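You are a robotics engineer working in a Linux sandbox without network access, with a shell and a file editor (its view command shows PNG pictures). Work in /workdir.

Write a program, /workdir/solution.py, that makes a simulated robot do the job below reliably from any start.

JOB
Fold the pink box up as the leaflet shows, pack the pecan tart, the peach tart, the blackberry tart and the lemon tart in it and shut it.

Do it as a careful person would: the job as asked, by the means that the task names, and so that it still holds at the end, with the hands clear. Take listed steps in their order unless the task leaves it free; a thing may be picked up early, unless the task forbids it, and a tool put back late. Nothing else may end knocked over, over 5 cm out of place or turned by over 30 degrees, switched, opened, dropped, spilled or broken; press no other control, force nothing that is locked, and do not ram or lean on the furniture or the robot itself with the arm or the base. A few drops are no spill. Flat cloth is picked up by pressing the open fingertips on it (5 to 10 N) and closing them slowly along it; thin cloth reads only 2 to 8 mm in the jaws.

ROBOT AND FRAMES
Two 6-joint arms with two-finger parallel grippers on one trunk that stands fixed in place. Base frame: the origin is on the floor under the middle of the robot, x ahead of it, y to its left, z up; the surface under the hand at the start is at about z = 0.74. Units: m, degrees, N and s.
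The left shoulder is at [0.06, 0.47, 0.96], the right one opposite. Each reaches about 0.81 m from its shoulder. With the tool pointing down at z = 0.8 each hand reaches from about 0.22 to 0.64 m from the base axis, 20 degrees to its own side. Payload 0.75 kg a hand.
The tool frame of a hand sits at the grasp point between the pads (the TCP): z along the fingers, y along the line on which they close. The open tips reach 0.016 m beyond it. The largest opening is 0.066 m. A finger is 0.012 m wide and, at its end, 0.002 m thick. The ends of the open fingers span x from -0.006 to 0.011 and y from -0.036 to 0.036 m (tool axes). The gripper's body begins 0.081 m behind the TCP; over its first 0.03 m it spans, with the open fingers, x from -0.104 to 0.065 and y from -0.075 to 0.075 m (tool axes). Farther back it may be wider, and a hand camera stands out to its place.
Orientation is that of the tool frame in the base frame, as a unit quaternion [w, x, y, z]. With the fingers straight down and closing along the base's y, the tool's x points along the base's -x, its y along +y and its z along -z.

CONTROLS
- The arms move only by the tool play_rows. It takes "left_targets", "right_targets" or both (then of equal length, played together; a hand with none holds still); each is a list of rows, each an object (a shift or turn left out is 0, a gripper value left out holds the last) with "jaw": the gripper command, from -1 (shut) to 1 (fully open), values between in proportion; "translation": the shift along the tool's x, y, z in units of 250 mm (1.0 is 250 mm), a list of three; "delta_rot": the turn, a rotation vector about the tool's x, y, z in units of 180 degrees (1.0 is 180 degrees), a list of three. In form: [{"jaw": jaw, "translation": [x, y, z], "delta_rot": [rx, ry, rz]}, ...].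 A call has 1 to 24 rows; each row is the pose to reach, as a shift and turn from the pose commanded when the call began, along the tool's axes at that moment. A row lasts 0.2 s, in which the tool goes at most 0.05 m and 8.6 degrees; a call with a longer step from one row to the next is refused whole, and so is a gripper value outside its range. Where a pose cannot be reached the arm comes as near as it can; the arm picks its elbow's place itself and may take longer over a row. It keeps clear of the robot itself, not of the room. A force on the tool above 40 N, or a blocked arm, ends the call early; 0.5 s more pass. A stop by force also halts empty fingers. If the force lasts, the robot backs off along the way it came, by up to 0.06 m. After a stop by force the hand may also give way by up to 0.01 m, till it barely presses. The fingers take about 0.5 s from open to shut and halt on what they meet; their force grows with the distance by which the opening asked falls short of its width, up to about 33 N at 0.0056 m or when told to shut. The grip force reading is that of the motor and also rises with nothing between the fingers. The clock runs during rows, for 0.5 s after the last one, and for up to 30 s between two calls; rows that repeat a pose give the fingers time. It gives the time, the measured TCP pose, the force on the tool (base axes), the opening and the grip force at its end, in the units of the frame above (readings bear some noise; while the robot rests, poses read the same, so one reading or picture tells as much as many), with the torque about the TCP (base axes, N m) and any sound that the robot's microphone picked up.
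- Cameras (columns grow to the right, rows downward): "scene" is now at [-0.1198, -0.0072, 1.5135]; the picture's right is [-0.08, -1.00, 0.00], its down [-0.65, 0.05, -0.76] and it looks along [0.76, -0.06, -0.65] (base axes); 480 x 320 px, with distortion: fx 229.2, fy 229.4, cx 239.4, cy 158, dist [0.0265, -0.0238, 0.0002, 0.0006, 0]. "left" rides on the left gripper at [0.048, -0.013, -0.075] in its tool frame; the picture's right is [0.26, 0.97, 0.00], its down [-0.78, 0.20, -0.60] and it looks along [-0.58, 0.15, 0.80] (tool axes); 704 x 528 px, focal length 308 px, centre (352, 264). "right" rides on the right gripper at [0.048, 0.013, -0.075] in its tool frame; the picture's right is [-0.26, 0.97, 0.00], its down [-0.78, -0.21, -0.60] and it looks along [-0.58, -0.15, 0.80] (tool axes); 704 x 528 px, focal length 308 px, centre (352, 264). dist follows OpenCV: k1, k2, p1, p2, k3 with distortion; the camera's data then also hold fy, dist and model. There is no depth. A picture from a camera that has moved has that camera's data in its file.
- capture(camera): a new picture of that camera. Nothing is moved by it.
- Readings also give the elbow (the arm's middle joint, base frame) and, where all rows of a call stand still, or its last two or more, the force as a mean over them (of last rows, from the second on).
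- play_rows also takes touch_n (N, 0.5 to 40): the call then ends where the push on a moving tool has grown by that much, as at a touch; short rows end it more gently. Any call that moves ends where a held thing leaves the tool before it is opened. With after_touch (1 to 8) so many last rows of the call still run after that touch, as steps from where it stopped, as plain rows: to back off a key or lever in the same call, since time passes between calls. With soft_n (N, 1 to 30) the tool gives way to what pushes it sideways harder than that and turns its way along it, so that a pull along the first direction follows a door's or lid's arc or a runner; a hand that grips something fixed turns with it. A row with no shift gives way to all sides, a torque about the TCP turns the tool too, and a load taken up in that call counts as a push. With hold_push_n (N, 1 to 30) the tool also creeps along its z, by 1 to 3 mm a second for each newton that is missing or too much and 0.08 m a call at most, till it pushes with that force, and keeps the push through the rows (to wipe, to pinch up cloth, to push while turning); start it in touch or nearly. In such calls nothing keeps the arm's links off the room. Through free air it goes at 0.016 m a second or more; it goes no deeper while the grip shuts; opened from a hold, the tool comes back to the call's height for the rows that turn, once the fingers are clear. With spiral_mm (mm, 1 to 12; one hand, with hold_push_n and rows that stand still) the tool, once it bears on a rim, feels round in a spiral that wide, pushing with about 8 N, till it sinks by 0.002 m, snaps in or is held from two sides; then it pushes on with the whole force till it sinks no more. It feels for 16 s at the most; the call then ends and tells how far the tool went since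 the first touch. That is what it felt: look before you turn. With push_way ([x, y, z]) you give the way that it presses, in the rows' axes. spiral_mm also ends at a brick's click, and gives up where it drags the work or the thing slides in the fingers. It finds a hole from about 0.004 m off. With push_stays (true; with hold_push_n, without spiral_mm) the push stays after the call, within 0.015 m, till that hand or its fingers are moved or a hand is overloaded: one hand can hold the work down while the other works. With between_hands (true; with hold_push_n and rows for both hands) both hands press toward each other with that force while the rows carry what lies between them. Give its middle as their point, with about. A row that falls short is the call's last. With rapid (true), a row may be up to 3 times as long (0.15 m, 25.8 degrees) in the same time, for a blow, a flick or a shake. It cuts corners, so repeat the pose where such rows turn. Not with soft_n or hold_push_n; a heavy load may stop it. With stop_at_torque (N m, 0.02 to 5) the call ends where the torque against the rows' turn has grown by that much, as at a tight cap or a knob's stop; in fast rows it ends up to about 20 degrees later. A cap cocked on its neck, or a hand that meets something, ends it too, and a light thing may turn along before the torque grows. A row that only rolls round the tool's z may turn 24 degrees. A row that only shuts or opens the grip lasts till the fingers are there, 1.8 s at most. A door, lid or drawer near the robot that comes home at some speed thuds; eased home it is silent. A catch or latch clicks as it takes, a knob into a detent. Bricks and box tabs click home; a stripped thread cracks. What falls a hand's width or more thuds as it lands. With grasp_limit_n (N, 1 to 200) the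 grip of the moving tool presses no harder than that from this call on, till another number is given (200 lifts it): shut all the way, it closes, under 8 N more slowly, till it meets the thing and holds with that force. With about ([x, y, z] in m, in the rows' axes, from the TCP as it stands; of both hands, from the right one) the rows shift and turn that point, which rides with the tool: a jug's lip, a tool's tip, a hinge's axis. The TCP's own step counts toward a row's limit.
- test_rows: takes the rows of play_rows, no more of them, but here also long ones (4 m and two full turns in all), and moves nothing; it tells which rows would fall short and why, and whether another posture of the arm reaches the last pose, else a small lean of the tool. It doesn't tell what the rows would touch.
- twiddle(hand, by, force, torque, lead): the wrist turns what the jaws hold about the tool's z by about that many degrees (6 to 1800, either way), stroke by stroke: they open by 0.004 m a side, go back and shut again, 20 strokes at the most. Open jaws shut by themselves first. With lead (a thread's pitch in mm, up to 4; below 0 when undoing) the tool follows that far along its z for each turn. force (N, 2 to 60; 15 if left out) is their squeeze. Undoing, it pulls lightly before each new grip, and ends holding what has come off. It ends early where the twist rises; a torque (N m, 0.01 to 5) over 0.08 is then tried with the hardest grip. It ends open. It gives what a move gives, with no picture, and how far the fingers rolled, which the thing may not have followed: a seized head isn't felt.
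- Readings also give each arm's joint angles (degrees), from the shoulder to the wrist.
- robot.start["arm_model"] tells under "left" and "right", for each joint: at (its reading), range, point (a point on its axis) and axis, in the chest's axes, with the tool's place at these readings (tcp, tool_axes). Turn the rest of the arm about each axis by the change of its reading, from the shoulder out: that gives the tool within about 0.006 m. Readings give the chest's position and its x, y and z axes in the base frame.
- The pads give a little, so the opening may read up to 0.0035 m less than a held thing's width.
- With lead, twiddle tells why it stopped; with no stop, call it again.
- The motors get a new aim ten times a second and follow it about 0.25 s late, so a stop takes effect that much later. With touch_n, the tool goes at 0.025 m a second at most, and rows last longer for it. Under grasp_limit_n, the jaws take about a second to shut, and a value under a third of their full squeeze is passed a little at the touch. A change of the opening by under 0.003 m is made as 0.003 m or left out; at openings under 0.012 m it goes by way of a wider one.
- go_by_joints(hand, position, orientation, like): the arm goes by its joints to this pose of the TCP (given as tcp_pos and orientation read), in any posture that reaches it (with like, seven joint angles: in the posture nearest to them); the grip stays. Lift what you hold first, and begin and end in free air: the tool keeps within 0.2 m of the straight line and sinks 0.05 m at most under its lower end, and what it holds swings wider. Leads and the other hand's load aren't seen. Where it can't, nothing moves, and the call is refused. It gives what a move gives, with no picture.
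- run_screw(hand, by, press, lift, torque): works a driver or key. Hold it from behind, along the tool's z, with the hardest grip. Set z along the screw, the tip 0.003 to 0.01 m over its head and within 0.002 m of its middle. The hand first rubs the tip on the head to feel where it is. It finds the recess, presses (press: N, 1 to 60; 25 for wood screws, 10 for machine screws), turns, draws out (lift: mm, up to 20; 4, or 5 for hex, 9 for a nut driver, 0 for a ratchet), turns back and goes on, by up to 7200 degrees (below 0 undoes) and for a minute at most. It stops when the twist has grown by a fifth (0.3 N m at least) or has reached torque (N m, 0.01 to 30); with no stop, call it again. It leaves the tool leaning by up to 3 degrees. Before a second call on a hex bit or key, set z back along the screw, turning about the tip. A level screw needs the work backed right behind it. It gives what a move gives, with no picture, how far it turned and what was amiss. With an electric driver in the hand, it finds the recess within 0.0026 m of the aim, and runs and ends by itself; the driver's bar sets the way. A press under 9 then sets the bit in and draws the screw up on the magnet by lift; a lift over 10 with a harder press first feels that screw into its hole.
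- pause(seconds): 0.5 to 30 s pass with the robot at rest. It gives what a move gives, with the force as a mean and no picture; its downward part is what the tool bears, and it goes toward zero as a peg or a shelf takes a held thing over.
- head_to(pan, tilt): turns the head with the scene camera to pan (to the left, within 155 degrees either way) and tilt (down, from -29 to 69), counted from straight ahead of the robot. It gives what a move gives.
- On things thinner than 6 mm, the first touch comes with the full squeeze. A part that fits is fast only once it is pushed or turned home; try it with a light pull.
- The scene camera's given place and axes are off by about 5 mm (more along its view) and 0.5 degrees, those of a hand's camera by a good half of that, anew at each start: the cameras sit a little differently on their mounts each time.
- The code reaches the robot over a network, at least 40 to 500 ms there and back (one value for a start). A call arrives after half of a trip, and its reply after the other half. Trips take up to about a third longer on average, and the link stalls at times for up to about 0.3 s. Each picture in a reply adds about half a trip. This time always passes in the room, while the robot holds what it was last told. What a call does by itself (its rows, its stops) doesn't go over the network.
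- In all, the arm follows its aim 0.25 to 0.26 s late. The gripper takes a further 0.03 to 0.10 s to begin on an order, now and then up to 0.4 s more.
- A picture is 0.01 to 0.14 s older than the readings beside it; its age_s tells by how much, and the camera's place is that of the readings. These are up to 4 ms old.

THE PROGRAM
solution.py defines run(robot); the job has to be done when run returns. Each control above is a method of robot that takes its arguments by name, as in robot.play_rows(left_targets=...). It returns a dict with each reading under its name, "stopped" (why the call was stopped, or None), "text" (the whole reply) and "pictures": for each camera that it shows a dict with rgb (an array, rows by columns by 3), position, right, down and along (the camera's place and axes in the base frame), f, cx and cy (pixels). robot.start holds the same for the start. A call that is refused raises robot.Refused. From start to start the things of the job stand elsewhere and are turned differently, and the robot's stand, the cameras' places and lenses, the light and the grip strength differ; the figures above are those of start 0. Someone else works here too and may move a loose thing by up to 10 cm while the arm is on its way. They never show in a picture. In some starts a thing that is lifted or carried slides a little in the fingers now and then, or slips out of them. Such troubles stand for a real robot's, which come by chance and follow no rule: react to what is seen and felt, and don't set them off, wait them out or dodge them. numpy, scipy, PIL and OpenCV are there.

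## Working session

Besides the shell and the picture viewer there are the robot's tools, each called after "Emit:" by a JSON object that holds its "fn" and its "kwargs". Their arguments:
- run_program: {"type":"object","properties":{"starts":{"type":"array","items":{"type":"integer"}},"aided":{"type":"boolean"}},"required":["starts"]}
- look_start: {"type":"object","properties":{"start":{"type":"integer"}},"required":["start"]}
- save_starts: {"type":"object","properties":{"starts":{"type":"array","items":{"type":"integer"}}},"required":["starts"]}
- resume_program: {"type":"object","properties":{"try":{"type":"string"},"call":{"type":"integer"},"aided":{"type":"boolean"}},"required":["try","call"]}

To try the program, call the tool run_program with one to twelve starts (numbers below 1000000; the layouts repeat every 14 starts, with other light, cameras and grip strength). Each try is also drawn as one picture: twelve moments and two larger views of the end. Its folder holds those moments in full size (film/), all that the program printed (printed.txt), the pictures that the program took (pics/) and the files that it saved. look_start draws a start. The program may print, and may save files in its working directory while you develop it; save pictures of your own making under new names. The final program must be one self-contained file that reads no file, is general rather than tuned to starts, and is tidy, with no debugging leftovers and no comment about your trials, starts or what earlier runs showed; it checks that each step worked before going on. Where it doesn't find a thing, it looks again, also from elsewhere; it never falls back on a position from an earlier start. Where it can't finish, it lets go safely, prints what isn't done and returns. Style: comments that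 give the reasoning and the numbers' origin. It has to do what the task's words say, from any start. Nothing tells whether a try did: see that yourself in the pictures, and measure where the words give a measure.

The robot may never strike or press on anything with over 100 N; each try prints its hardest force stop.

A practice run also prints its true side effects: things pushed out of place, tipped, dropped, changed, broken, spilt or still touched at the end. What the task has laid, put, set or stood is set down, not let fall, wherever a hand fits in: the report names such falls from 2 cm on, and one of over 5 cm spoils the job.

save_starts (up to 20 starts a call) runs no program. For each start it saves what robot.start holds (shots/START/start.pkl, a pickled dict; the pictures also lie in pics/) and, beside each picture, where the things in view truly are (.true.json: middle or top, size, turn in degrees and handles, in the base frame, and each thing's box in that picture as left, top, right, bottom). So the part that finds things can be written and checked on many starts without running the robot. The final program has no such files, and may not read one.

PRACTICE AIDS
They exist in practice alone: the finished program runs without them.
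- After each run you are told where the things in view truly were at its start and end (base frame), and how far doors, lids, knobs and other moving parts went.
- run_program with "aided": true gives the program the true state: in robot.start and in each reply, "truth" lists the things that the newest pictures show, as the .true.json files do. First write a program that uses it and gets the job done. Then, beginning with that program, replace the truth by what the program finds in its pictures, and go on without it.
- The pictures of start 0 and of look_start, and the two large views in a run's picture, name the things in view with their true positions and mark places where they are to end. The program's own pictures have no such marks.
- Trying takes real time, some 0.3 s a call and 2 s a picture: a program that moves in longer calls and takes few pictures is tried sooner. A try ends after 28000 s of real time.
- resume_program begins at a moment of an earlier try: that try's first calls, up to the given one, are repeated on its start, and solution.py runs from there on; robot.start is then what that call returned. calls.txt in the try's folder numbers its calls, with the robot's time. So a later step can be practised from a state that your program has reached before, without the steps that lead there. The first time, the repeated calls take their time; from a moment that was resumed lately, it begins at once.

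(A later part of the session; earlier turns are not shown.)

```bash
cd /workdir && cat p4b_scene.py p4c_tarts.py p5_eyes.py p7_run.py
```

```text
# ---------------------------------------------------------------- the table from above

CELL = 0.004                                   # about one pixel of the scene camera on the table
GRID_CORNER, GRID_SHAPE = vec(-0.1, -0.8), (300, 400)      # a grid that covers all that the arms reach
STENCIL = 100                                  # cells from a stencil's middle to its border
LEAFLET_HALF = 0.21                            # half the leaflet's width, as seen from above


def grid_cells():
    return np.indices(GRID_SHAPE).reshape(2, -1).T * CELL + GRID_CORNER


def from_above(view, layer, height):
    """A picture's layer laid out on a level plane over the table: rows along x, columns along y."""
    cells = grid_cells()
    pixels, _ = view.project(np.c_[cells, np.full(len(cells), TABLE + height)])
    return view.sample(layer, pixels).reshape(GRID_SHAPE)


def stencil(shapes):
    """Paints (outline, value) pairs in their order; outlines are in m from the stencil's middle."""
    image = np.zeros((2 * STENCIL + 1,) * 2, "u1")
    for outline, value in shapes:
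        cv2.fillPoly(image, [((outline[:, 1::-1] / CELL + STENCIL) * 16).astype("i4")], value, shift=4)
    return image


def rim(image, cells):
    """A band round all that is painted."""
    return (cv2.dilate(image, cv2.getStructuringElement(cv2.MORPH_ELLIPSE, (2 * cells + 1,) * 2)) > 0) & (image == 0)


def rectangle(x0, x1, y0, y1, yaw):
    return np.array([(x0, y0, 0), (x1, y0, 0), (x1, y1, 0), (x0, y1, 0)]) @ turn(Z, yaw).T


def best_match(image, pattern, yaws, low, high):
    """Where between low and high the image is highest in pattern(yaw)[0] against pattern(yaw)[1].

    Returns the contrast, in units of the scatter within both regions, and x, y and yaw.
    """
    cells = grid_cells()
    allowed = ((cells > low) & (cells < high)).all(1)
    best = (-np.inf,)
    for yaw in yaws:
        means, scatter = [], 0.05 ** 2
        for region in pattern(yaw):
            kernel = region.astype("f4") / max(region.sum(), 1)
            means.append(cv2.filter2D(image, -1, kernel))
            scatter = scatter + cv2.filter2D(image ** 2, -1, kernel) - means[-1] ** 2
        score = np.where(allowed, ((means[0] - means[1]) / np.sqrt(scatter)).ravel(), -np.inf)
        best = max(best, (score.max(), *cells[score.argmax()], yaw))
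    return best


def card_level(view, shaded=False):
    """How unlike the table each place is: lit card and paper outshine wood, and card in shade is pinker."""
    layers = [from_above(view, layer, CARD) for layer in (view.light, view.pink)]
    # Most of the strip from x = 0.34 to 0.58 in front of the robot is bare table.
    light, pink = (layer - np.percentile(layer[110:170, 120:320], 35) for layer in layers)
    return np.maximum(light, np.clip(7 * (pink - 0.04), 0, 0.7) * shaded)


def find_box(view, box, yaws, reach):
    """The box's place in the scene picture, within reach of the given one and with its creases as given."""
    def pattern(yaw):
        shapes = []
        for name, (R, t) in box.copy(yaw=yaw).frames().items():
            corners = t + PANELS[name][1] @ R[:, :2].T
            cast = view.t + (corners - view.t) * (view.t[2] - TABLE - CARD) / (view.t[2] - corners[:, 2:])
            shapes.append((cast - box.point(0, 0, 0), 1))
        image = stencil(shapes)
        return image > 0, rim(image, 5)

    level = card_level(view, shaded=box.angle["side+"] > 30)
    place = vec(box.x, box.y)
    _, *place, yaw = best_match(level, pattern, yaws, place - reach, place + reach)
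    score, x, y, yaw = best_match(level, pattern, yaw + np.arange(-4, 4.1), vec(*place) - 0.03, vec(*place) + 0.03)
    return box.copy(x=x, y=y, yaw=wrap(yaw)), score


def find_leaflet(view, box):
    """The middle of the leaflet's foot, and the way it faces: a white sheet behind the flat blank."""
    def pattern(yaw):
        sheet = stencil([(rectangle(0, 0.2, -LEAFLET_HALF, LEAFLET_HALF, yaw), 1)])
        front = stencil([(rectangle(-0.03, 0.06, -0.27, 0.27, yaw), 1)]) > 0
        return front & (sheet > 0), front & rim(sheet, 6)

    level = card_level(view)
    blank = stencil([(np.c_[outline, np.zeros(len(outline))] @ box.axes.T, 1) for _, outline in PANELS.values()])
    rows, columns = np.nonzero(cv2.dilate(blank, np.ones((5, 5), "u1")))
    row, column = np.round((vec(box.x, box.y) - GRID_CORNER) / CELL).astype(int) - STENCIL
    level[rows + row, columns + column] = level.min()
    score, x, y, yaw = best_match(level, pattern, range(-30, 31, 3), (0.45, -0.3), (0.85, 0.5))
    return vec(x, y, TABLE), turn(Z, yaw), score


def find_tray(view):
    """The baking sheet's middle and axes: four warm spots, 82 by 90 mm apart, on grey, on warm wood."""
    def places(yaw):
        return rectangle(-0.041, 0.041, -0.045, 0.045, yaw)

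    def pattern(yaw):
        image = stencil([(rectangle(-0.085, 0.085, -0.095, 0.095, yaw), 1)]
                        + [(place + radius * CIRCLE, value) for radius, value in ((0.036, 2), (0.024, 3))
                           for place in places(yaw)])
        return (image == 3) | rim(image, 3), image == 1

    warmth = np.log((view.smooth[..., 0] + 12) / (view.smooth[..., 2] + 12))
    score, x, y, yaw = best_match(from_above(view, warmth, 0.015), pattern, range(0, 180, 6), (0.25, -0.6), (0.8, 0.1))
    return vec(x, y, TABLE), turn(Z, yaw), score


# ---------------------------------------------------------------- the tarts

TARTS = ["pecan", "peach", "blackberry", "lemon"]
TART_RADIUS = 0.027                            # of the fluted crust, which overhangs the cup by 1.5 mm
CRUST = TABLE + 0.0225                         # the crust's top, on the sheet or in the box


def kind_of_tart(red, green, blue):
    """From the filling's colour against the crust's, as logarithms, which the light doesn't change.

    Pecans and blackberries are darker than the crust, and the berries bluer; lemon is greener than peach.
    """
    if red < -0.17:
        return "pecan" if red - blue > -0.38 else "blackberry"
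    return "lemon" if green - red > 0.07 else "peach"


def find_tarts(view, box, middle, reach):
    """The tarts within reach of middle, by their rings of crust: a list of (kind, middle of the ring)."""
    def sample(layer, points):
        flat = points.reshape(-1, 3)
        pixels, depth = view.project(flat)
        seen = view.shows(pixels, depth) & ~hidden(flat, view.t, *panel_frames(box))
        return np.where(seen, view.sample(layer, pixels), np.nan).reshape(points.shape[:-1])

    # Crust is far yellower than the sheet, the wood, the card and the tart's own foil cup.
    yellow = np.log(np.maximum(view.smooth[..., 1] - view.smooth[..., 2], 0) + 20)
    half = int(reach / MM)
    offsets = np.arange(-half - 32, half + 33) * MM
    plan = sample(yellow, middle + offsets[:, None, None] * X + offsets[None, :, None] * Y)

    def ring(radius):
        return np.array([plan[32 + i:33 + i + 2 * half, 32 + j:33 + j + 2 * half]
                         for i, j, _ in np.round(radius * CIRCLE).astype(int)])

    # The crust lies from 22 to 27 mm out. A tart scores 0.75 to 1, and other things under 0.5.
    contrast = np.clip((np.maximum(ring(23), ring(25)) - ring(30)) / 0.4, -1, 1)
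    score = np.nansum(contrast, 0) / np.maximum(np.isfinite(contrast).sum(0), 0.6 * len(CIRCLE))
    score = cv2.GaussianBlur(score, (0, 0), 1)
    tarts, radii = [], np.arange(21, 33.1, 0.25) * MM
    while score.max() > 0.62:
        i, j = np.unravel_index(score.argmax(), score.shape)
        DBG_top = score.max()
        cv2.circle(score, (int(j), int(i)), 42, 0, -1)
        centre = middle + vec(i - half, j - half, 0) * MM
        for _ in range(3):
            # Capped at the crust's own level, so that a yellower filling makes no edge.
            profile = sample(yellow, centre + CIRCLE[:, None] * radii[:, None])
            profile = np.minimum(profile, np.nanmedian(profile[:, 14]))
            fall = (profile[:, :-4] - profile[:, 4:]) * np.exp(-((radii[2:-2] - TART_RADIUS) / 0.005) ** 2)
            whole = np.isfinite(fall).all(1)
            edge = radii[2:-2][fall[whole].argmax(1)]
            fit = least_squares(lambda v: np.r_[v[2] + CIRCLE[whole, :2] @ v[:2] - edge, 2 * (v[2] - TART_RADIUS)],
                                [0, 0, TART_RADIUS], loss="soft_l1", f_scale=0.0007).x
            centre = centre + vec(*fit[:2], 0)
        disc = centre + CIRCLE[:, None] * vec(0.006, 0.01, 0.014, 0.018, 0.0245)[:, None]
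        colours = np.log([sample(view.smooth[..., k] + 12, disc) for k in range(3)])
        filling = np.nanmedian(colours[..., :-1], (1, 2)) - np.nanmedian(colours[..., -1], 1)
        tarts.append((kind_of_tart(*filling), centre))
        DBG.append('%.2f r%.1f R%.2f R-B%.2f G-R%.2f'%(DBG_top,fit[2]*1000,filling[0],filling[0]-filling[2],filling[1]-filling[0]))
    DBG.append(round(float(score.max()),2))
    return tarts
DBG=[]


# How far a hand's camera may be from where it is reckoned (m, rad), before and after calibration.
ROUGH_SLACK = np.repeat([0.008, 0.05], 3)
FINE_SLACK = np.repeat([0.001, 0.004], 3)


class Eyes:
    """Takes pictures, calibrates the arms by them and keeps track of the box."""

    def __init__(self, rig):
        self.rig = rig
        self.box = None
        self.tarts = []                        # (kind, middle of its crust)
        self.leaflet = self.tray = None        # each a point on the table and axes
        self.locked = []                       # creases that can't move any more
        self.guesses = []                      # how the lid may stand after it was swung, till it is seen
        rig.things = lambda: np.vstack([self.things(box) for box in self.cases()])
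        rig.room = self.leaflet_room
        self.blank, self.nominal, self.slack = {}, {}, {}
        for arm in rig.arms:
            view = View(rig.reply["pictures"][arm.name], arm.name)
            p, R = rig.read_tcp(arm)
            self.blank[arm] = view
            self.nominal[arm] = R.T @ (view.t - p) - TIP, R.T @ view.R
            self.slack[arm] = ROUGH_SLACK
        self.mount = dict(self.nominal)

    def cases(self):
        """The ways in which the box may be folded."""
        return [self.box.folded(angles) for angles in self.guesses] or [self.box]

    def things(self, box):
        """Points on the tarts, and on those parts of a box that stand up."""
        points = [centre + TART_RADIUS * CIRCLE[::2] for _, centre in self.tarts] + [np.zeros((0, 3))]
        if box:
            Rs, ts = panel_frames(box)
            edges = (np.einsum("nij,nj->ni", Rs[EDGE_PANEL], EDGE_PLACE) + ts[EDGE_PANEL])[::2]
            R, t = box.frames()["lid"]
            points += [edges, t + np.array(list(product((-0.036, 0, 0.036), (0.17, 0.21, 0.25), [0]))) @ R.T]
        points = np.vstack(points)
        return points[points[:, 2] > TABLE + 0.012]

    def leaflet_room(self, points):
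        """How far the points are from the leaflet: an A3 sheet that leans back by 25 degrees."""
        foot, axes = self.leaflet
        x, y, z = ((points - foot) @ axes).T
        return np.max([z * sin(25) - x * cos(25), abs(y) - LEAFLET_HALF - 0.02, z - 0.28], axis=0).min()

    def tray_room(self, points):
        """How far the points are, seen from above, from the baking sheet and from the tarts."""
        middle, axes = self.tray
        return min([(abs((points - middle) @ axes)[:, :2].max(1) - 0.095).min()]
                   + [np.linalg.norm((points - centre)[:, :2], axis=1).min() - 0.03 for _, centre in self.tarts
                      if np.linalg.norm(centre - self.box.point(0, 0, 0)) > 0.075])

    def camera(self, arm, p, R):
        """The place and axes of a hand's camera when the fingertips have this pose."""
        place, axes = self.mount[arm]
        return p + R @ place, R @ axes

    def snap(self, arm):
        """A picture from a hand's camera, placed by the calibrated joints."""
        picture = self.rig.robot.capture(camera=arm.name)["pictures"][arm.name]
        view = View(picture, arm.name).placed(*self.camera(arm, *self.rig.where(arm)))
        view.arm, view.slack, view.joints = arm, self.slack[arm], self.rig.read_joints(arm)
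        return self.masked(view, self.rig.other(arm))

    @staticmethod
    def masked(view, arm):
        """The view without the part that this arm's hand covers."""
        p, R = arm.pose()
        view.clear = view.clear.copy()
        for points in (finger_points(arm.width + 0.006), HAND_BODY):
            pixels, depth = view.project(p + points @ R.T)
            if (depth > 0.03).sum() > 2:
                cv2.fillConvexPoly(view.clear, cv2.convexHull(pixels[depth > 0.03].astype("i4")), 0)
        return view

    def viewpoints(self, arm, target, distance, height):
        """Reachable hand poses that put the target in the part of the picture clear of the fingers."""
        place, axes = self.mount[arm]
        ray = unit(axes @ vec(0, -0.33, 1))
        other = self.rig.other(arm)
        busy, things = other.outline(other.q), self.rig.things()
        poses = []
        for lean, headings in ((0, [0]), (20, range(0, 360, 45)), (38, range(0, 360, 45))):
            for heading in headings:
                sight = turn(Z, heading) @ vec(sin(lean), 0, -cos(lean))
                for roll in range(0, 360, 45):
                    R = turn(sight, roll) @ hand_axes(sight, Y) @ hand_axes(ray, Y).T
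                    p = target - distance * sight - R @ place
                    low = (p + np.vstack([HAND_BODY, 0.035 * Y, -0.035 * Y]) @ R.T)[:, 2].min()
                    if (low > TABLE + height and hand_room(things, p, R, OPENING) > 0.02
                            and self.rig.margin(arm, [(p, R)], busy, things) > 8):
                        poses.append((p, R))
        return poses

    def aim(self, arm, target, creases=(), distance=0.2, avoid=(), boxes=()):
        """Goes to the viewpoint that tells the most, at little travel and unlike those to avoid.

        boxes are other ways in which the box may be folded.
        """
        doubt, height = {**POSE_DOUBT, **dict.fromkeys(creases, 10.0)}, 0.08

        def worth(pose):
            q = arm.ik(*pose)
            view = self.masked(self.blank[arm].placed(*self.camera(arm, *pose)), self.rig.other(arm))
            view.slack = FINE_SLACK
            novelty = min([np.linalg.norm(q - old) for old in avoid] + [1.5])
            gain = min(promise(view, box, doubt) for box in (*self.cases(), *boxes))
            return gain - 0.5 * np.linalg.norm(q - arm.q) + 3 * novelty

        poses = self.viewpoints(arm, target, distance, height) or self.viewpoints(arm, target, 0.3, height)
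        if not poses:
            raise Trouble("no place to look from")
        self.rig.travel(arm, *max(poses, key=worth), OPENING, height)

    def survey(self, arm):
        """Pictures of the flat blank from four unlike postures, each with its camera fitted to it."""
        self.rig.park(self.rig.other(arm))
        spots = sorted((self.box.point(0, y, 0) for y in (-0.08, 0, 0.1, 0.2)),
                       key=lambda spot: np.linalg.norm(spot - arm.shoulder))
        views, tried = [], []
        for rank in (1, 0, 2 if arm is self.rig.left else 1, 0, 1, 0):
            self.aim(arm, spots[rank], avoid=tried)
            tried.append(arm.q)
            view = self.snap(arm)
            view.slack = ROUGH_SLACK
            view = fit_camera(view, self.box)
            if borne_out([view], self.box, None, 60):
                views.append(view)
            if len(views) == 4:
                break
        if len(views) < 3:
            raise Trouble("the box is not where it was seen")
        return views

    def calibrate(self):
        """Solves for the joints' zero errors, the cameras' mounts and the blank's place."""
        arms, box = self.rig.arms, self.box
        views = {arm: self.survey(arm) for arm in arms}
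        self.locate()
        if box.distance(self.box) > 0.012:
            raise Moved("the blank was moved between two pictures")
        outlines = [Outline(view, box).search(2) for arm in arms for view in views[arm]]
        corners = {arm: np.median([tip_corners(view, arm.name) for view in views[arm]], axis=0) for arm in arms}
        # Zero errors are under a degree at the arm and some degrees at the wrist; then the mount.
        per_arm = np.r_[np.radians([0.7, 0.7, 0.7, 3, 3, 3]), [0.003] * 3, [0.005] * 3]
        spread = np.r_[per_arm, per_arm, 0.03, 0.03, 8]
        zeros = {}

        def misfits(x):
            errors, v = [x], x * spread
            for arm, part in zip(arms, v[:24].reshape(2, 12)):
                place, axes = self.nominal[arm]
                zeros[arm], self.mount[arm] = part[:6], (place + part[6:9], rot(part[9:]) @ axes)
                tips = views[arm][0].placed(*self.mount[arm]).project(TIP_CORNERS - TIP)[0]
                errors.append(((tips - corners[arm]) / 0.4).ravel())
            self.box = changed(box, dict(zip(POSE_DOUBT, v[24:])))
            frames = panel_frames(self.box)
            for o in outlines:
                t, R = self.camera(o.view.arm, *o.view.arm.fk(o.view.joints + zeros[o.view.arm]))
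                errors.append(o.misfit(frames, np.r_[t - o.view.t, rotvec(R @ o.view.R.T)]) * o.clarity / 4)
            return errors

        errors = misfits(least_squares(lambda x: np.concatenate(misfits(x)), np.zeros(len(spread)), loss="soft_l1").x)
        self.note("calibration", [round(float(4 * e.std()), 1) for e in errors[3:]], "prior", abs(errors[0]).max().round(1))
        # Edges that were rightly found fit to about a pixel.
        if max(4 * e.std() for e in errors[3:]) > 3:
            raise Trouble("the pictures of the box don't agree")
        for arm in arms:
            arm.q, arm.zero = arm.q + zeros[arm] - arm.zero, zeros[arm]
            self.slack[arm] = FINE_SLACK

    def note(self, *words):
        pass

    def overview(self):
        """The scene camera's picture, with both arms out of its way."""
        for arm in self.rig.arms:
            self.rig.park(arm)
        return View(self.rig.robot.capture(camera="scene")["pictures"]["scene"])

    def find_things(self):
        """Finds the blank anywhere in reach, the leaflet and the baking sheet, turning the head if need be."""
        for pan in (None, 0, 20, -20):
            if pan is not None:
                self.rig.call(self.rig.robot.head_to, pan=pan, tilt=48)    # at the table, 0.55 m ahead
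            view = self.overview()
            box, box_score = find_box(view, Box(0.425, 0.15, 0), np.arange(-180, 180, 5), vec(0.225, 0.45))
            *self.leaflet, leaflet_score = find_leaflet(view, box)
            *self.tray, tray_score = find_tray(view)
            self.note("scores", box_score, leaflet_score, tray_score, self.leaflet[0], self.tray[0])
            # What is really there stands out from its surroundings by about their scatter or more.
            if min(box_score, leaflet_score, tray_score) > 0.8:
                spots = rectangle(-0.043, 0.043, -0.043, 0.043, 0) + (CRUST - TABLE) * Z
                self.box, self.tarts = box, [(None, self.tray[0] + self.tray[1] @ spot) for spot in spots]
                return
        raise Trouble("the box, the leaflet or the baking sheet is not to be seen")

    def locate(self):
        """Finds the box again, to about a centimetre, when the hands' cameras have lost it."""
        # With its lid laid out the box shows which way it points, and may have been turned any way.
        swing, reach = (180, 0.2) if all(box.angle["lid"] < 30 for box in self.cases()) else (40, 0.13)
        view, yaws = self.overview(), self.box.yaw + np.arange(-swing, swing + 1, 5)
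        self.box = max((find_box(view, box, yaws, reach) for box in self.cases()), key=lambda found: found[1])[0]

    def glance(self, arm, creases=()):
        """Measures the box's place and the named creases from where the hand is; tells whether it could."""
        view = self.snap(arm)
        creases = [name for name in dict.fromkeys([*creases, *["back wall", "lid"] * bool(self.guesses)])
                   if name not in self.locked]
        for _ in range(2):
            box, self.views, self.doubt = best_fit([measure([view], case, creases) for case in self.cases()])
            if not borne_out(self.views, box, None, 25):
                return False
            unsure = [name for name in creases if not borne_out(self.views, box, carried_by(name), 8)]
            self.box = box.folded({name: self.box.angle[name] for name in unsure + self.locked})
            if not unsure:
                self.guesses = []
                return True
        return False

    def look(self, arm, creases=(), distances=(0.2, 0.2, 0.28, 0.28)):
        """The same from a viewpoint chosen for it, and from others if that one won't do."""
        target = np.mean([self.box.middle(name) for name in ("floor", *creases, *creases)], axis=0)
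        tried, boxes = [], []
        for distance in distances:
            self.aim(arm, target, creases, distance, tried, boxes)
            if self.glance(arm, creases):
                return
            # A flap that doesn't show is most likely edge-on to the camera.
            tried, boxes = tried + [arm.q], [self.box.edge_on(creases, self.views[0].t)]
        raise Trouble("the box is not as it should be")

    def follow(self, arm, creases=()):
        """Measures the box after a move that may have left it far from where it was expected."""
        if not self.glance(arm, creases):
            try:
                self.look(arm, creases, distances=(0.22,))
            except Trouble:
                self.locate()
                self.look(arm, creases)

    def review(self, arm):
        """Measures the box's place, and all flaps that have been bent as far as two more pictures show them."""
        self.follow(arm)
        creases, tried = [name for name in CREASES if self.box.angle[name] and name not in self.locked], []
        for _ in range(2 * bool(creases)):
            self.aim(arm, self.box.point(0, 0.05, 0.02), creases, 0.25, tried)
            self.glance(arm, creases)
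            tried.append(arm.q)

    def spot_tarts(self, arm, middle, reach):
        """Notes the tarts that the hand's camera shows round middle, and forgets those that are gone."""
        view = self.snap(arm)
        middle = vec(*middle[:2], CRUST)
        found = find_tarts(view, self.box, middle, reach)

        def replaced(centre):
            in_sight = view.shows(*view.project(centre + 0.03 * CIRCLE)).mean() > 0.8
            return (in_sight and abs(centre - middle).max() < reach
                    or any(np.linalg.norm(centre - new) < 0.045 for _, new in found))

        self.tarts = [tart for tart in self.tarts if not replaced(tart[1])] + found
        return found

    def tarts_hidden(self):
        """Whether the last picture shows pink card, not crust, where the four quarters of the box are."""
        view, quarters = self.views[0], rectangle(-0.031, 0.031, -0.029, 0.033, self.box.yaw)
        pixels, depth = view.project(np.vstack([self.box.point(0, 0, CRUST - TABLE) + quarter + radius * CIRCLE
                                                for quarter in quarters for radius in (0.012, 0.024)]))
        # The lid's print covers a tenth of these points; in the open box, walls and shade cover half.
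        pixels = pixels[view.shows(pixels, depth)]
        return (view.sample(view.pink, pixels) > 0.05).sum() > 0.72 * len(pixels)

    def search_tarts(self, arm, middle, distance=0.26):
        """The same from the nearest viewpoint over middle."""
        poses = self.viewpoints(arm, vec(*middle[:2], CRUST), distance, 0.06)
        if poses:
            pose = min(poses, key=lambda pose: np.linalg.norm(arm.ik(*pose) - arm.q) + 4 * pose[1][2, 2])
            self.rig.travel(arm, *pose, OPENING)
            self.spot_tarts(arm, middle, 0.14)


def run(robot):
    job = Job(robot)
    steps = job.steps()
    for index, (_, step) in enumerate(steps):
        try:
            job.attempt(step)
        except (Trouble, ValueError) as trouble:
            print("Not done: %s. Reason: %s." % ("; ".join(what for what, _ in steps[index:]), trouble))
            break
    else:
        print("The box is folded, packed and shut.")
    job.withdraw()
```

```bash
cd /workdir && sed -n 1,430p p6_steps.py
```

```text
# ---------------------------------------------------------------- folding

# At this tilt the outer fingertip grazes the table when the inner one is on the 3 mm card.
LEVEL = -2.4
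SIDES, WINGS = ["side+", "side-"], ["wing+", "wing-"]
# Places for the floor's middle: where the left hand reaches all flaps, where both hands reach the
# box, where the left one reaches its front wall, and where the right one reaches into all of it.
ONE_HAND, TWO_HANDS, TIPPING, PACKING = (0.43, 0.21), (0.43, 0.04), (0.42, 0.06), (0.42, -0.04)
RELEASE = 0.058                                # an opening that clears a tart's rim by 3.5 mm a side
GRIPPED = 0.034                                # jaws on a tart's cup read 41 to 45 mm
RAISED = 40                                    # from here on a pad slides on a flap's edge
RAKE_TILT = 28                                 # so far the hand can rock with the opposite flap upright
UPRIGHT = 86                                   # a side wall whose ears swing clear of the floor


# The stroke for the front wall: the inner fingertip's y and z (mm, box axes), the hand's lean
# toward the front (degrees) and the jaws' span (mm). It scoops up the inner wall's edge, goes
# round the front wall's crease and ends with the inner wall level over the box.
FRONT_UP = [(-205, 40, 30, 0), (-200, 5, 30, 0), (-185, 5, 30, 0), (-183, 16, 30, 0),
            (-179, 26, 30, 0), (-171, 36, 30, 0), (-158, 47, 30, 0), (-142, 61, 30, 0), (-124, 75, 30, 20),
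            (-103, 83, 30, 45), (-81, 86, 30, 66), (-60, 83, 30, 66), (-43, 77, 30, 66), (-38, 67, 25, 66),
            (-37, 58, 20, 66), (-37, 52, 15, 64)]
# Then round the inner wall's crease, 41 mm from it, while the outer finger backs the front wall.
FRONT_DOWN = [(-34, 53, 10, 49), (-35, 43, 3, 48), (-38, 35, 0, 45), (-42, 28, -2, 41), (-47, 22, -4, 36),
              (-53, 17, -5, 30), (-57, 12, -5, 26)]
# How the creases stand once the inner wall's tabs are in their slots.
LOCKED = {"front wall": 90, "wall top": 81, "inner wall": 99, "side+": 90, "side-": 90,
          "front ear+": 90, "front ear-": 90}
# The fingertip's y, z and lean for shutting. As a stop for the box the hand leans out of the flap's
# way. Then, with its far side upright, it pushes the flap in. It goes level, since a push from above
# would only lower the lid, and 10 mm over the wall, since the flap presses it down by 5.
TUCK = [(-83, 42, 50), (-115, 60, 50), (-115, 64, 25), (-70, 64, 25)]


def set_angle(most):
    """Where a crease comes to rest after being bent to most degrees.

    Measured on this card: the first 10 degrees spring back wholly, and 0.4 of all beyond them.
    """
    return max(0.6 * (most - 10), 0)


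def bend_for(rest):
    """How far to bend a crease so that it comes to rest at this angle."""
    return rest / 0.6 + 10


def leaning(way, lean, roll):
    """A hand whose body leans by lean degrees toward way; at roll 0 its fingers close along way."""
    return hand_axes(-sin(lean) * way - cos(lean) * Z, way) @ turn(Z, roll)


def against(point, normal, R, depth=0.0):
    """Where the tip is when the last depth of the shut fingers touches the plane through point."""
    return point - normal * (finger_points(0, (0, depth)) @ R.T @ normal).min()


def backed(pose, distance):
    """The pose drawn back along its fingers."""
    return pose[0] - distance * pose[1][:, 2], pose[1]


class Job:
    """The steps of the job, and the strokes that they are made of."""

    def __init__(self, robot):
        self.rig = Rig(robot)
        self.eyes = Eyes(self.rig)
        self.left, self.right = self.rig.arms

    @property
    def box(self):
        return self.eyes.box

    def expect(self, angles):
        """Notes how a stroke should have left these creases, till they are measured."""
        self.eyes.box = self.box.folded(angles)

    def plan(self, arms, path, other=None, things=None):
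        """Picks arm, camera side and lean about the closing line for the poses path(twist)."""
        options = []
        for rank, arm in enumerate(arms):
            for flip in (0, 180):
                for lean in range(-30, 31, 5):
                    twist = turn(Z, flip) @ turn(Y, lean)
                    poses = path(twist)
                    q = arm.ik(*poses[0])
                    if q is not None:
                        cost = 0.2 * abs(lean) + 3 * rank + 0.3 * abs(q[5] - arm.q[5])
                        options.append((cost, arm, poses, (arm, twist)))
        return self.rig.choose(options, other and other.outline(other.q), things)

    def pressed(self, name, share=1.0):
        """The box when a finger beside this flap has taken it that share of the way down to the table.

        Once the back wall is creased the lid stands off the table. Pressed down, it makes the
        light box rear up behind it, which does no harm.
        """
        return self.box.folded({crease: (1 - share) * self.box.angle[crease] for crease in ("back wall", "lid")
                                if name not in SIDES})

    def pin(self, name, offset, share=1.0):
        """Where the inner fingertip stands so that the outer one clears the flap's edge by 4.5 mm."""
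        middle, out, along, up = self.pressed(name, share).crease(name)
        inset = min(OPENING - 0.0045 - self.box.edge(name)[0], reach_of(name) + 0.003 - 0.006 * (name in SIDES))
        # A wing's straight edge lies 16 mm nearer to the lid's end than its crease's middle.
        offset += 0.016 * (name in WINGS) * np.sign(along @ self.box.axes @ Y)
        return middle + offset * along + CARD / 2 * up - inset * out, out, inset

    @staticmethod
    def rocked(pin, out, twist, tilt, span, lift=0.0):
        """The pose with the inner fingertip on pin, and the outer one raised by rocking over it."""
        R = hand_axes(sin(tilt) * out - cos(tilt) * Z, out) @ twist
        corner = TIP_HALF * abs(R[2, 0])       # a hand that leans stands on a corner of its tip
        return pin + span / 2 * (cos(tilt) * out + sin(tilt) * Z) + (lift + corner) * Z, R

    def plan_rock(self, arms, name, offset, tilts):
        """Arm and twist for rocking beside a flap by the first of the tilts that there is room for."""
        pin, out, _ = self.pin(name, offset)
        for tilt in tilts:
            envelope = ((-3, OPENING, 0.07), (-3, OPENING), (tilt / 2, 0.055), (tilt, 0.05), (tilt, 0.035))
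            with suppress(Trouble):
                return *self.plan(arms, lambda twist: [self.rocked(pin, out, twist, *step) for step in envelope],
                                  things=self.eyes.things(self.pressed(name))), tilt
        raise Trouble("no way to reach the %s" % name)

    def straddle(self, arms, name, offset, tilts):
        """Brings the open hand over a flap and measures the flap from there; returns the plan for rocking."""
        creases = [name]
        for _ in range(4):
            # Folding shifts the box by some millimetres each time.
            if name in SIDES and np.hypot(self.box.x - ONE_HAND[0], self.box.y - ONE_HAND[1]) > 0.04:
                self.drag(self.left, *ONE_HAND)
            elif name not in SIDES:
                self.carry(*TWO_HANDS, within=0.04)
            pin, out, _ = self.pin(name, offset)
            arm, twist, tilt = self.plan_rock(arms, name, offset, tilts)
            self.rig.park(self.rig.other(arm))
            self.rig.travel(arm, *self.rocked(self.pin(name, offset, 0)[0], out, twist, -3, OPENING, 0.065), OPENING)
            if not self.eyes.glance(arm, creases):
                # A flap that stands upright shows edge-on from here, so it is measured from aside.
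                self.eyes.look(arm, creases)
                creases = []
            elif np.linalg.norm(self.pin(name, offset)[0] - pin) < 0.025:
                return arm, twist, tilt
        raise Trouble("the %s keeps moving away" % name)

    def touch_down(self, arm, twist, name, offset, tilt, press, squeeze):
        """Pins the card to the table beside a flap's crease; returns the way back up."""
        rig, out = self.rig, self.pin(name, offset)[1]
        stages = [(0, 0.055), (0, 0.006)] + [(share, 0.006) for share in (0.25, 0.5, 0.75, 1) if name not in SIDES]
        ways = [Way(*self.rocked(self.pin(name, offset, share)[0], out, twist, tilt, OPENING, lift))
                for share, lift in stages]
        rig.move(arm, *ways, grasp_limit_n=squeeze)
        rig.settle(arm)
        rig.move(arm, Way(ways[-1].p - 0.006 * Z), Way(), Way(push=-press * Z), step=0.003)
        return ways[::-1]

    def pinch(self, arm, twist, most, name, offset):
        """Raises a flap that lies flat, or nearly so.

        The inner fingertip presses the card down beside the crease, and the outer pad squeezes the
        flap's edge and takes it up by friction as the hand rocks over the inner tip.
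        """
        rig = self.rig
        pin, out, inset = self.pin(name, offset)
        length, rise = np.linalg.norm(self.box.edge(name)), self.box.edge(name)[1]
        # The inner tip slides under about 0.6 of the press. So the squeeze is light, and the arm
        # adds to it on the outer pad's side. A raised flap needs less, as the squeeze lifts it too.
        flat = rise < 0.006
        squeeze, push = 9 if flat else 7, -19 * Z - 1.5 * out
        retreat = self.touch_down(arm, twist, name, offset, LEVEL if flat else 0, 19, squeeze)
        # Once the edge slides on the pad, shutting jaws fold the flap right over. The lid's flap
        # must not go past 118 degrees, which it reaches at an opening of 25 mm.
        narrowest = 0.025 if name == "flap" else 0
        least = 0.75 * (inset + length) if flat else max(0.5 * length, narrowest + 0.002)
        reached, tilt = 0, 0
        # Rock slowly at first: the outer tip can slide up to the edge only once the table
        # bears little of it, and must be there before it has risen by the card's thickness.
        rig.move(arm, *[Way(*self.rocked(pin, out, twist, lead, OPENING - 0.0045), narrowest, push)
                        for lead in np.r_[[LEVEL] * 5, np.linspace(LEVEL, 0, 12)] * flat])
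        self.note("pinch", arm)
        for goal in np.linspace(0, most, 5)[1:]:
            span = rig.gap(arm)
            if span < least:                   # the edge has slid on the pad, or off it
                break
            # Rock about the inner tip where it now is.
            pin = pin + out * (out @ (rig.where(arm)[0] - pin) - span / 2 * cos(tilt))
            # Rocking can add to the press, and at a reading of 40 N the robot stops.
            push = push + max(rig.force(arm) - 24, 0) * Z
            # Half of the press's part along the tilted jaws adds to the squeeze.
            rig.move(arm, *[Way(*self.rocked(pin, out, twist, lead, span - 0.0002 * (lead - tilt)), push=push)
                            for lead in np.linspace(tilt, goal, 5)[1:]],
                     grasp_limit_n=float(max(2, squeeze - 19 / 2 * sin(tilt))))
            self.note("t%d" % goal, arm)
            tilt, reached = goal, np.degrees(np.arcsin(rise / length)) + 1.2 * tilt
        # A crease takes its set slowly. Then the hand rocks back, still pinning the card, as the jaws open.
        span = rig.gap(arm)
        pin = pin + out * (out @ (rig.where(arm)[0] - pin) - span / 2 * cos(tilt))
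        push = min(push[2] + max(rig.force(arm) - 12, 11), -3) * Z
        rig.move(arm, *[Way()] * (6 if reached > 30 and span > least else 0), Way(push=push), Way())
        if not flat:
            reached = tilt + np.degrees(np.arccos(np.clip((span - inset * cos(tilt)) / length, -0.5, 1)))
        spans = np.linspace(span, OPENING, 8)
        rig.move(arm, *[Way(*self.rocked(pin, out, twist, lead, width), width)
                        for lead, width in zip(np.linspace(tilt, 5, 8)[1:], spans[1:])],
                 Way(push=0 * Z), *retreat)
        self.expect({name: max(self.box.angle[name], set_angle(reached))})

    def rake(self, arm, twist, name, most, press):
        """Bends a raised flap over to most degrees, or as far toward that as the jaws' span allows.

        The inner fingertip pins the card, and the outer one goes over the crease on an arc: high
        enough for a good lever, and well below the flap's edge.
        """
        rig = self.rig
        pin, out, inset = self.pin(name, 0)
        length = reach_of(name)
        # Tilt buys lever, until the gripper's rail nears the opposite side wall or wing.
        things = self.eyes.things(self.pressed(name))
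        limit = max([RAKE_TILT] + [tilt for tilt in (32, 36, 40) if rig.margin(
            arm, [self.rocked(pin, out, twist, tilt, span) for span in (0.02, 0.045)], things=things) > 11])
        ways = []
        for fold in np.r_[np.arange(30, most, 8.0), most] - 3:     # the card's thickness adds 3 degrees
            radius = min(length - 0.014, np.sqrt(OPENING ** 2 - (inset * sin(fold)) ** 2) - inset * cos(fold),
                         inset * sin(limit) / max(sin(fold - limit), 0.1))
            tip = vec(inset + radius * cos(fold), radius * sin(fold))
            tilt, span = np.degrees(np.arctan2(tip[1], tip[0])), min(np.linalg.norm(tip), OPENING)
            # The flap's edge must stay 2 mm short of the inner pad.
            if inset * cos(tilt) + length * cos(fold + 3 - tilt) < 0.002:
                break
            ways.append(Way(*self.rocked(pin, out, twist, tilt, span), span))
            reached = fold + 3
        retreat = self.touch_down(arm, twist, name, 0, 0, press, 200)
        rig.move(arm, Way(push=-press * Z - 2 * out), *ways, *[Way()] * 10, step=0.002, turn_step=2.5)
        self.note("most %d inset %d limit %d" % (reached, inset * 1000, limit), arm)
        # The jaws act sooner than the arm does, so only a slow stroke keeps the inner tip in place.
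        rig.move(arm, Way(push=-8 * Z), *ways[::-1], step=0.002)
        rig.move(arm, Way(*self.rocked(pin, out, twist, 0, OPENING), OPENING, 0 * Z), *retreat)
        self.expect({name: max(self.box.angle[name], set_angle(reached))})
        if reached > 140:
            # From 135 degrees on, a side's ears bear on the card beside it and bend back.
            self.expect(dict.fromkeys(carried_by(name)[1:], -10.0))

    def prise(self, arms, name):
        """Creases a flap that lies on the table until it stays up far enough to be raked."""
        if self.box.angle[name] > RAISED + 5:
            return
        for offset in (0, 0.015, -0.015) * 4:
            plan = self.straddle(arms, name, offset, (42, 35, RAKE_TILT))
            if self.box.angle[name] > RAISED:
                return
            try:
                self.pinch(*plan, name, offset)
            except Stopped:
                self.let_go(plan[0])
        raise Trouble("the %s doesn't come up" % name)

    def stand_up(self, arms, name, goal, good, least):
        """Rakes a flap, aiming at goal degrees, until it stays at good; from the fourth stroke on least will do."""
        extra, press = 0, 17
        for enough in [good] * 3 + [least] * 3:
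            arm, twist, _ = self.straddle(arms, name, 0, [RAKE_TILT])
            # A stroke that starts from far below is cut short by the jaws' span, and tells nothing about the aim.
            telling = self.box.angle[name] > goal - 25
            try:
                self.rake(arm, twist, name, min(bend_for(goal) + extra, 175), press)
            except Stopped:
                self.let_go(arm)
                press, telling = max(press - 4, 9), False
            self.eyes.look(arm, [name])
            if self.box.angle[name] > enough:
                return
            if telling:
                extra += (goal - self.box.angle[name]) / 0.6
        raise Trouble("the %s doesn't stay up" % name)

    # -- moving the box

    def approach(self, arm, pose, width, within=0.005):
        """Travels to a pose over the box, and makes sure that the box is still where it was."""
        before = self.box
        self.rig.travel(arm, *pose, width)
        if not self.eyes.glance(arm):
            self.eyes.look(arm)
            self.rig.travel(arm, *pose, width)
        if before.distance(self.box) > within:
            raise Moved("the box keeps moving away")

    def route(self, x, y, yaw):
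        """Places on the way to a goal, each shifted as far as needed to keep the box off other things."""
        box, stages = self.box, []
        for f in np.linspace(0, 1, 5 + int(abs(yaw - box.yaw) / 10))[1:]:
            stage = box.copy(x=box.x + f * (x - box.x), y=box.y + f * (y - box.y), yaw=box.yaw + f * (yaw - box.yaw))
            # A lid that swings toward the robot must stay short of its trunk.
            stage.x += max(0.13 - stage.corners()[:, 0].min(), 0)
            while self.eyes.tray_room(stage.corners()) < 0.025 * f:
                stage.y += 0.003
            while self.eyes.leaflet_room(stage.corners()) < 0.015:
                stage.x -= 0.003
            stages.append(stage)
        return stages

    def drag(self, arm, x, y):
        """Slides the flat blank under two fingertips, which grip it better than the table does."""
        rig = self.rig
        rig.park(rig.other(arm))
        for _ in range(6):
            stages = self.route(x, y, self.box.yaw)
            if self.box.distance(stages[-1]) < 0.025:
                return
            # The fingers stand on the blank's middle of mass, so that it doesn't turn.
            spots = [stage.point(0, 0.06, CARD) for stage in (self.box, *stages)]
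            across = np.cross(Z, unit(spots[0] - arm.shoulder))

            def path(twist):
                R = hand_axes(-Z, across) @ twist
                return [(against(spot, Z, R), R) for spot in (spots[0] + 0.07 * Z, *spots, spots[-1] + 0.07 * Z)]

            above, first, *slide, clear = path(self.plan([arm], path)[1])
            self.approach(arm, above, OPENING)
            rig.move(arm, Way(first[0] + 0.005 * Z), Way(*first), Way(push=-14 * Z), Way(), step=0.012)
            rig.move(arm, *[Way(*pose) for pose in slide], Way(), Way(push=0 * Z), Way(*clear), step=0.012)
            self.eyes.box = stages[-1]
            self.eyes.follow(arm)
        raise Trouble("the blank doesn't slide")

    def grip_poses(self, box, name, offset, twist, angle=UPRIGHT):
        """The hand on a side wall that stands upright, 20 mm below its top edge."""
        R, t = box.folded({name: angle}).frames()[name]
        side = X if name == "side+" else -X
        return t + R @ (0.108 * side + offset * Y), R @ hand_axes(-side, Z) @ twist

    def grip(self, arm, pose, held=False, layers=1):
        """Takes hold of a wall that is so many cards thick; held says that the other hand has the box already."""
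        rig = self.rig
        if held:
            rig.travel(arm, *backed(pose, 0.06), 0.05)
        else:
            self.approach(arm, backed(pose, 0.06), 0.05)
        rig.move(arm, Way(*pose), Way())
        rig.settle(arm)
        rig.move(arm, Way(width=0.012), Way(), Way(width=0), *[Way()] * 3, grasp_limit_n=200)
        self.note("grip", arm)
        if not -0.0025 * layers < rig.gap(arm) - layers * CARD < 0.003:
            raise Trouble("the wall was not between the fingers")

    @staticmethod
    def at_work(arm):
        """Whether the fingers are low enough to be at the box."""
        return arm.pose()[0][2] < TABLE + 0.12

    def let_go(self, arm):
        """Takes the push off a hand, opens it a little and draws it back."""
        width = min(self.rig.gap(arm) + 0.026, OPENING)
        self.rig.move(arm, Way(push=0 * Z), Way(), Way(width=width), Way(), Way(), Way(*backed(arm.pose(), 0.07)))

    @staticmethod
    def lid_raised(box, pose):
        """The pose with the box tipped over its ears' ends, wherever its lid points toward the robot.

        There the lid hangs over the table's edge, and droops by 3 degrees, enough to catch on it.
        """
        pivot, T = box.point(0, -0.138, 0), turn(box.axes @ X, 4 * np.clip(2.5 * sin(box.yaw) - 0.5, 0, 1))
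        return pivot + T @ (pose[0] - pivot), T @ pose[1]

    def plan_carry(self, stages):
        """The arm and its poses for as many of the stages as one grip on a side wall allows."""
        things, others = self.rig.things(), self.eyes.things(None)
        for count in sorted({len(stages), min(len(stages), 10), min(len(stages), 5)}, reverse=True):
            options = []
            for name, arm, flip, lean, offset in product(SIDES, self.rig.arms, (0, 180), range(-30, 31, 10),
                                                         (-0.04, 0, 0.04)):
                twist = turn(Z, flip) @ turn(Y, lean)
                poses = [self.grip_poses(stage, name, offset, twist) for stage in (self.box, *stages[:count])]
                poses[1:-1] = map(self.lid_raised, stages, poses[1:-1])
                if hand_room(things, *poses[0]) > 0.015:
                    options.append((0.2 * abs(lean) + 50 * abs(offset), arm,
                                    [backed(poses[0], 0.06), *poses, backed(poses[-1], 0.07)], (arm, poses)))
            with suppress(Trouble):
                return self.rig.choose(options, things=others)
        raise Trouble("no way to take hold of the box")

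    def carry(self, x, y, within=0.012):
        """Slides the box by a side wall to a new place, with its lid toward the left."""
        rig = self.rig
        for _ in range(6):
            # The lid swings round on the robot's side: the leaflet stands on the other.
            self.eyes.box = self.box.copy(yaw=(self.box.yaw + 90) % 360 - 90)
            stages = self.route(x, y, 0)
            if self.box.distance(stages[-1]) < within:
                return
            arm, poses = self.plan_carry(stages)
            rig.park(rig.other(arm))
            self.grip(arm, poses[0])
            rig.move(arm, *[Way(*pose) for pose in poses[1:]], Way(), step=0.012, turn_step=4)
            self.note("carried", arm)
            self.let_go(arm)
            self.eyes.box = stages[len(poses) - 2]
            self.eyes.follow(arm, SIDES)
        raise Trouble("the box doesn't get to its place")

    def hold_side(self, arm, name, angle=UPRIGHT, offset=0.04, held=False):
        """Holds a side wall upright and presses the box down by it; the hand leans toward the end it is at."""
        options, end, other = [], np.sign(offset) * self.box.axes @ Y, self.rig.other(arm)
        for flip, lean in product((0, 180), range(-40, 41, 5)):
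            pose = self.grip_poses(self.box, name, offset, turn(Z, flip) @ turn(Y, lean), angle)
            cost = 0.2 * abs(np.degrees(np.arcsin(-pose[1][:, 2] @ end)) - 30) + 3 * pose[1][:, 0] @ end
            options.append((cost, arm, [backed(pose, 0.06), pose], pose))
        self.grip(arm, self.rig.choose(options, other.outline(other.q)), held)
        self.rig.move(arm, Way(push=-10 * Z))

    # -- folding with one hand while the other holds the box

    def sweep(self, arm, name, most):
        """Pushes an ear or a side round to most degrees with shut fingers, and lets it come back."""
        rig, other = self.rig, self.rig.other(arm)
        start = self.box.angle[name]
        frames = [self.box.folded({name: angle}).frames()[name]
                  for angle in np.r_[np.arange(start - 22, most, 9.0), most]]
        # On the outer face, 16 mm under the top edge; on an ear, 36 mm from its crease.
        spot = vec(0.110 if "+" in name else -0.110,
                   0.1145 if "back" in name else -0.1145 if "front" in name else -0.05, -CARD / 2)
        inward = unit((arm.shoulder - self.box.middle(name)) * vec(1, 1, 0))
        options = []
        for lean, heading, roll in product(range(0, 36, 5), (0, -30, 30), range(0, 360, 45)):
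            R = leaning(turn(Z, heading) @ inward, lean, roll)
            arc = [(against(t + F @ spot, -F[:, 2], R, 0.016), R) for F, t in frames]
```

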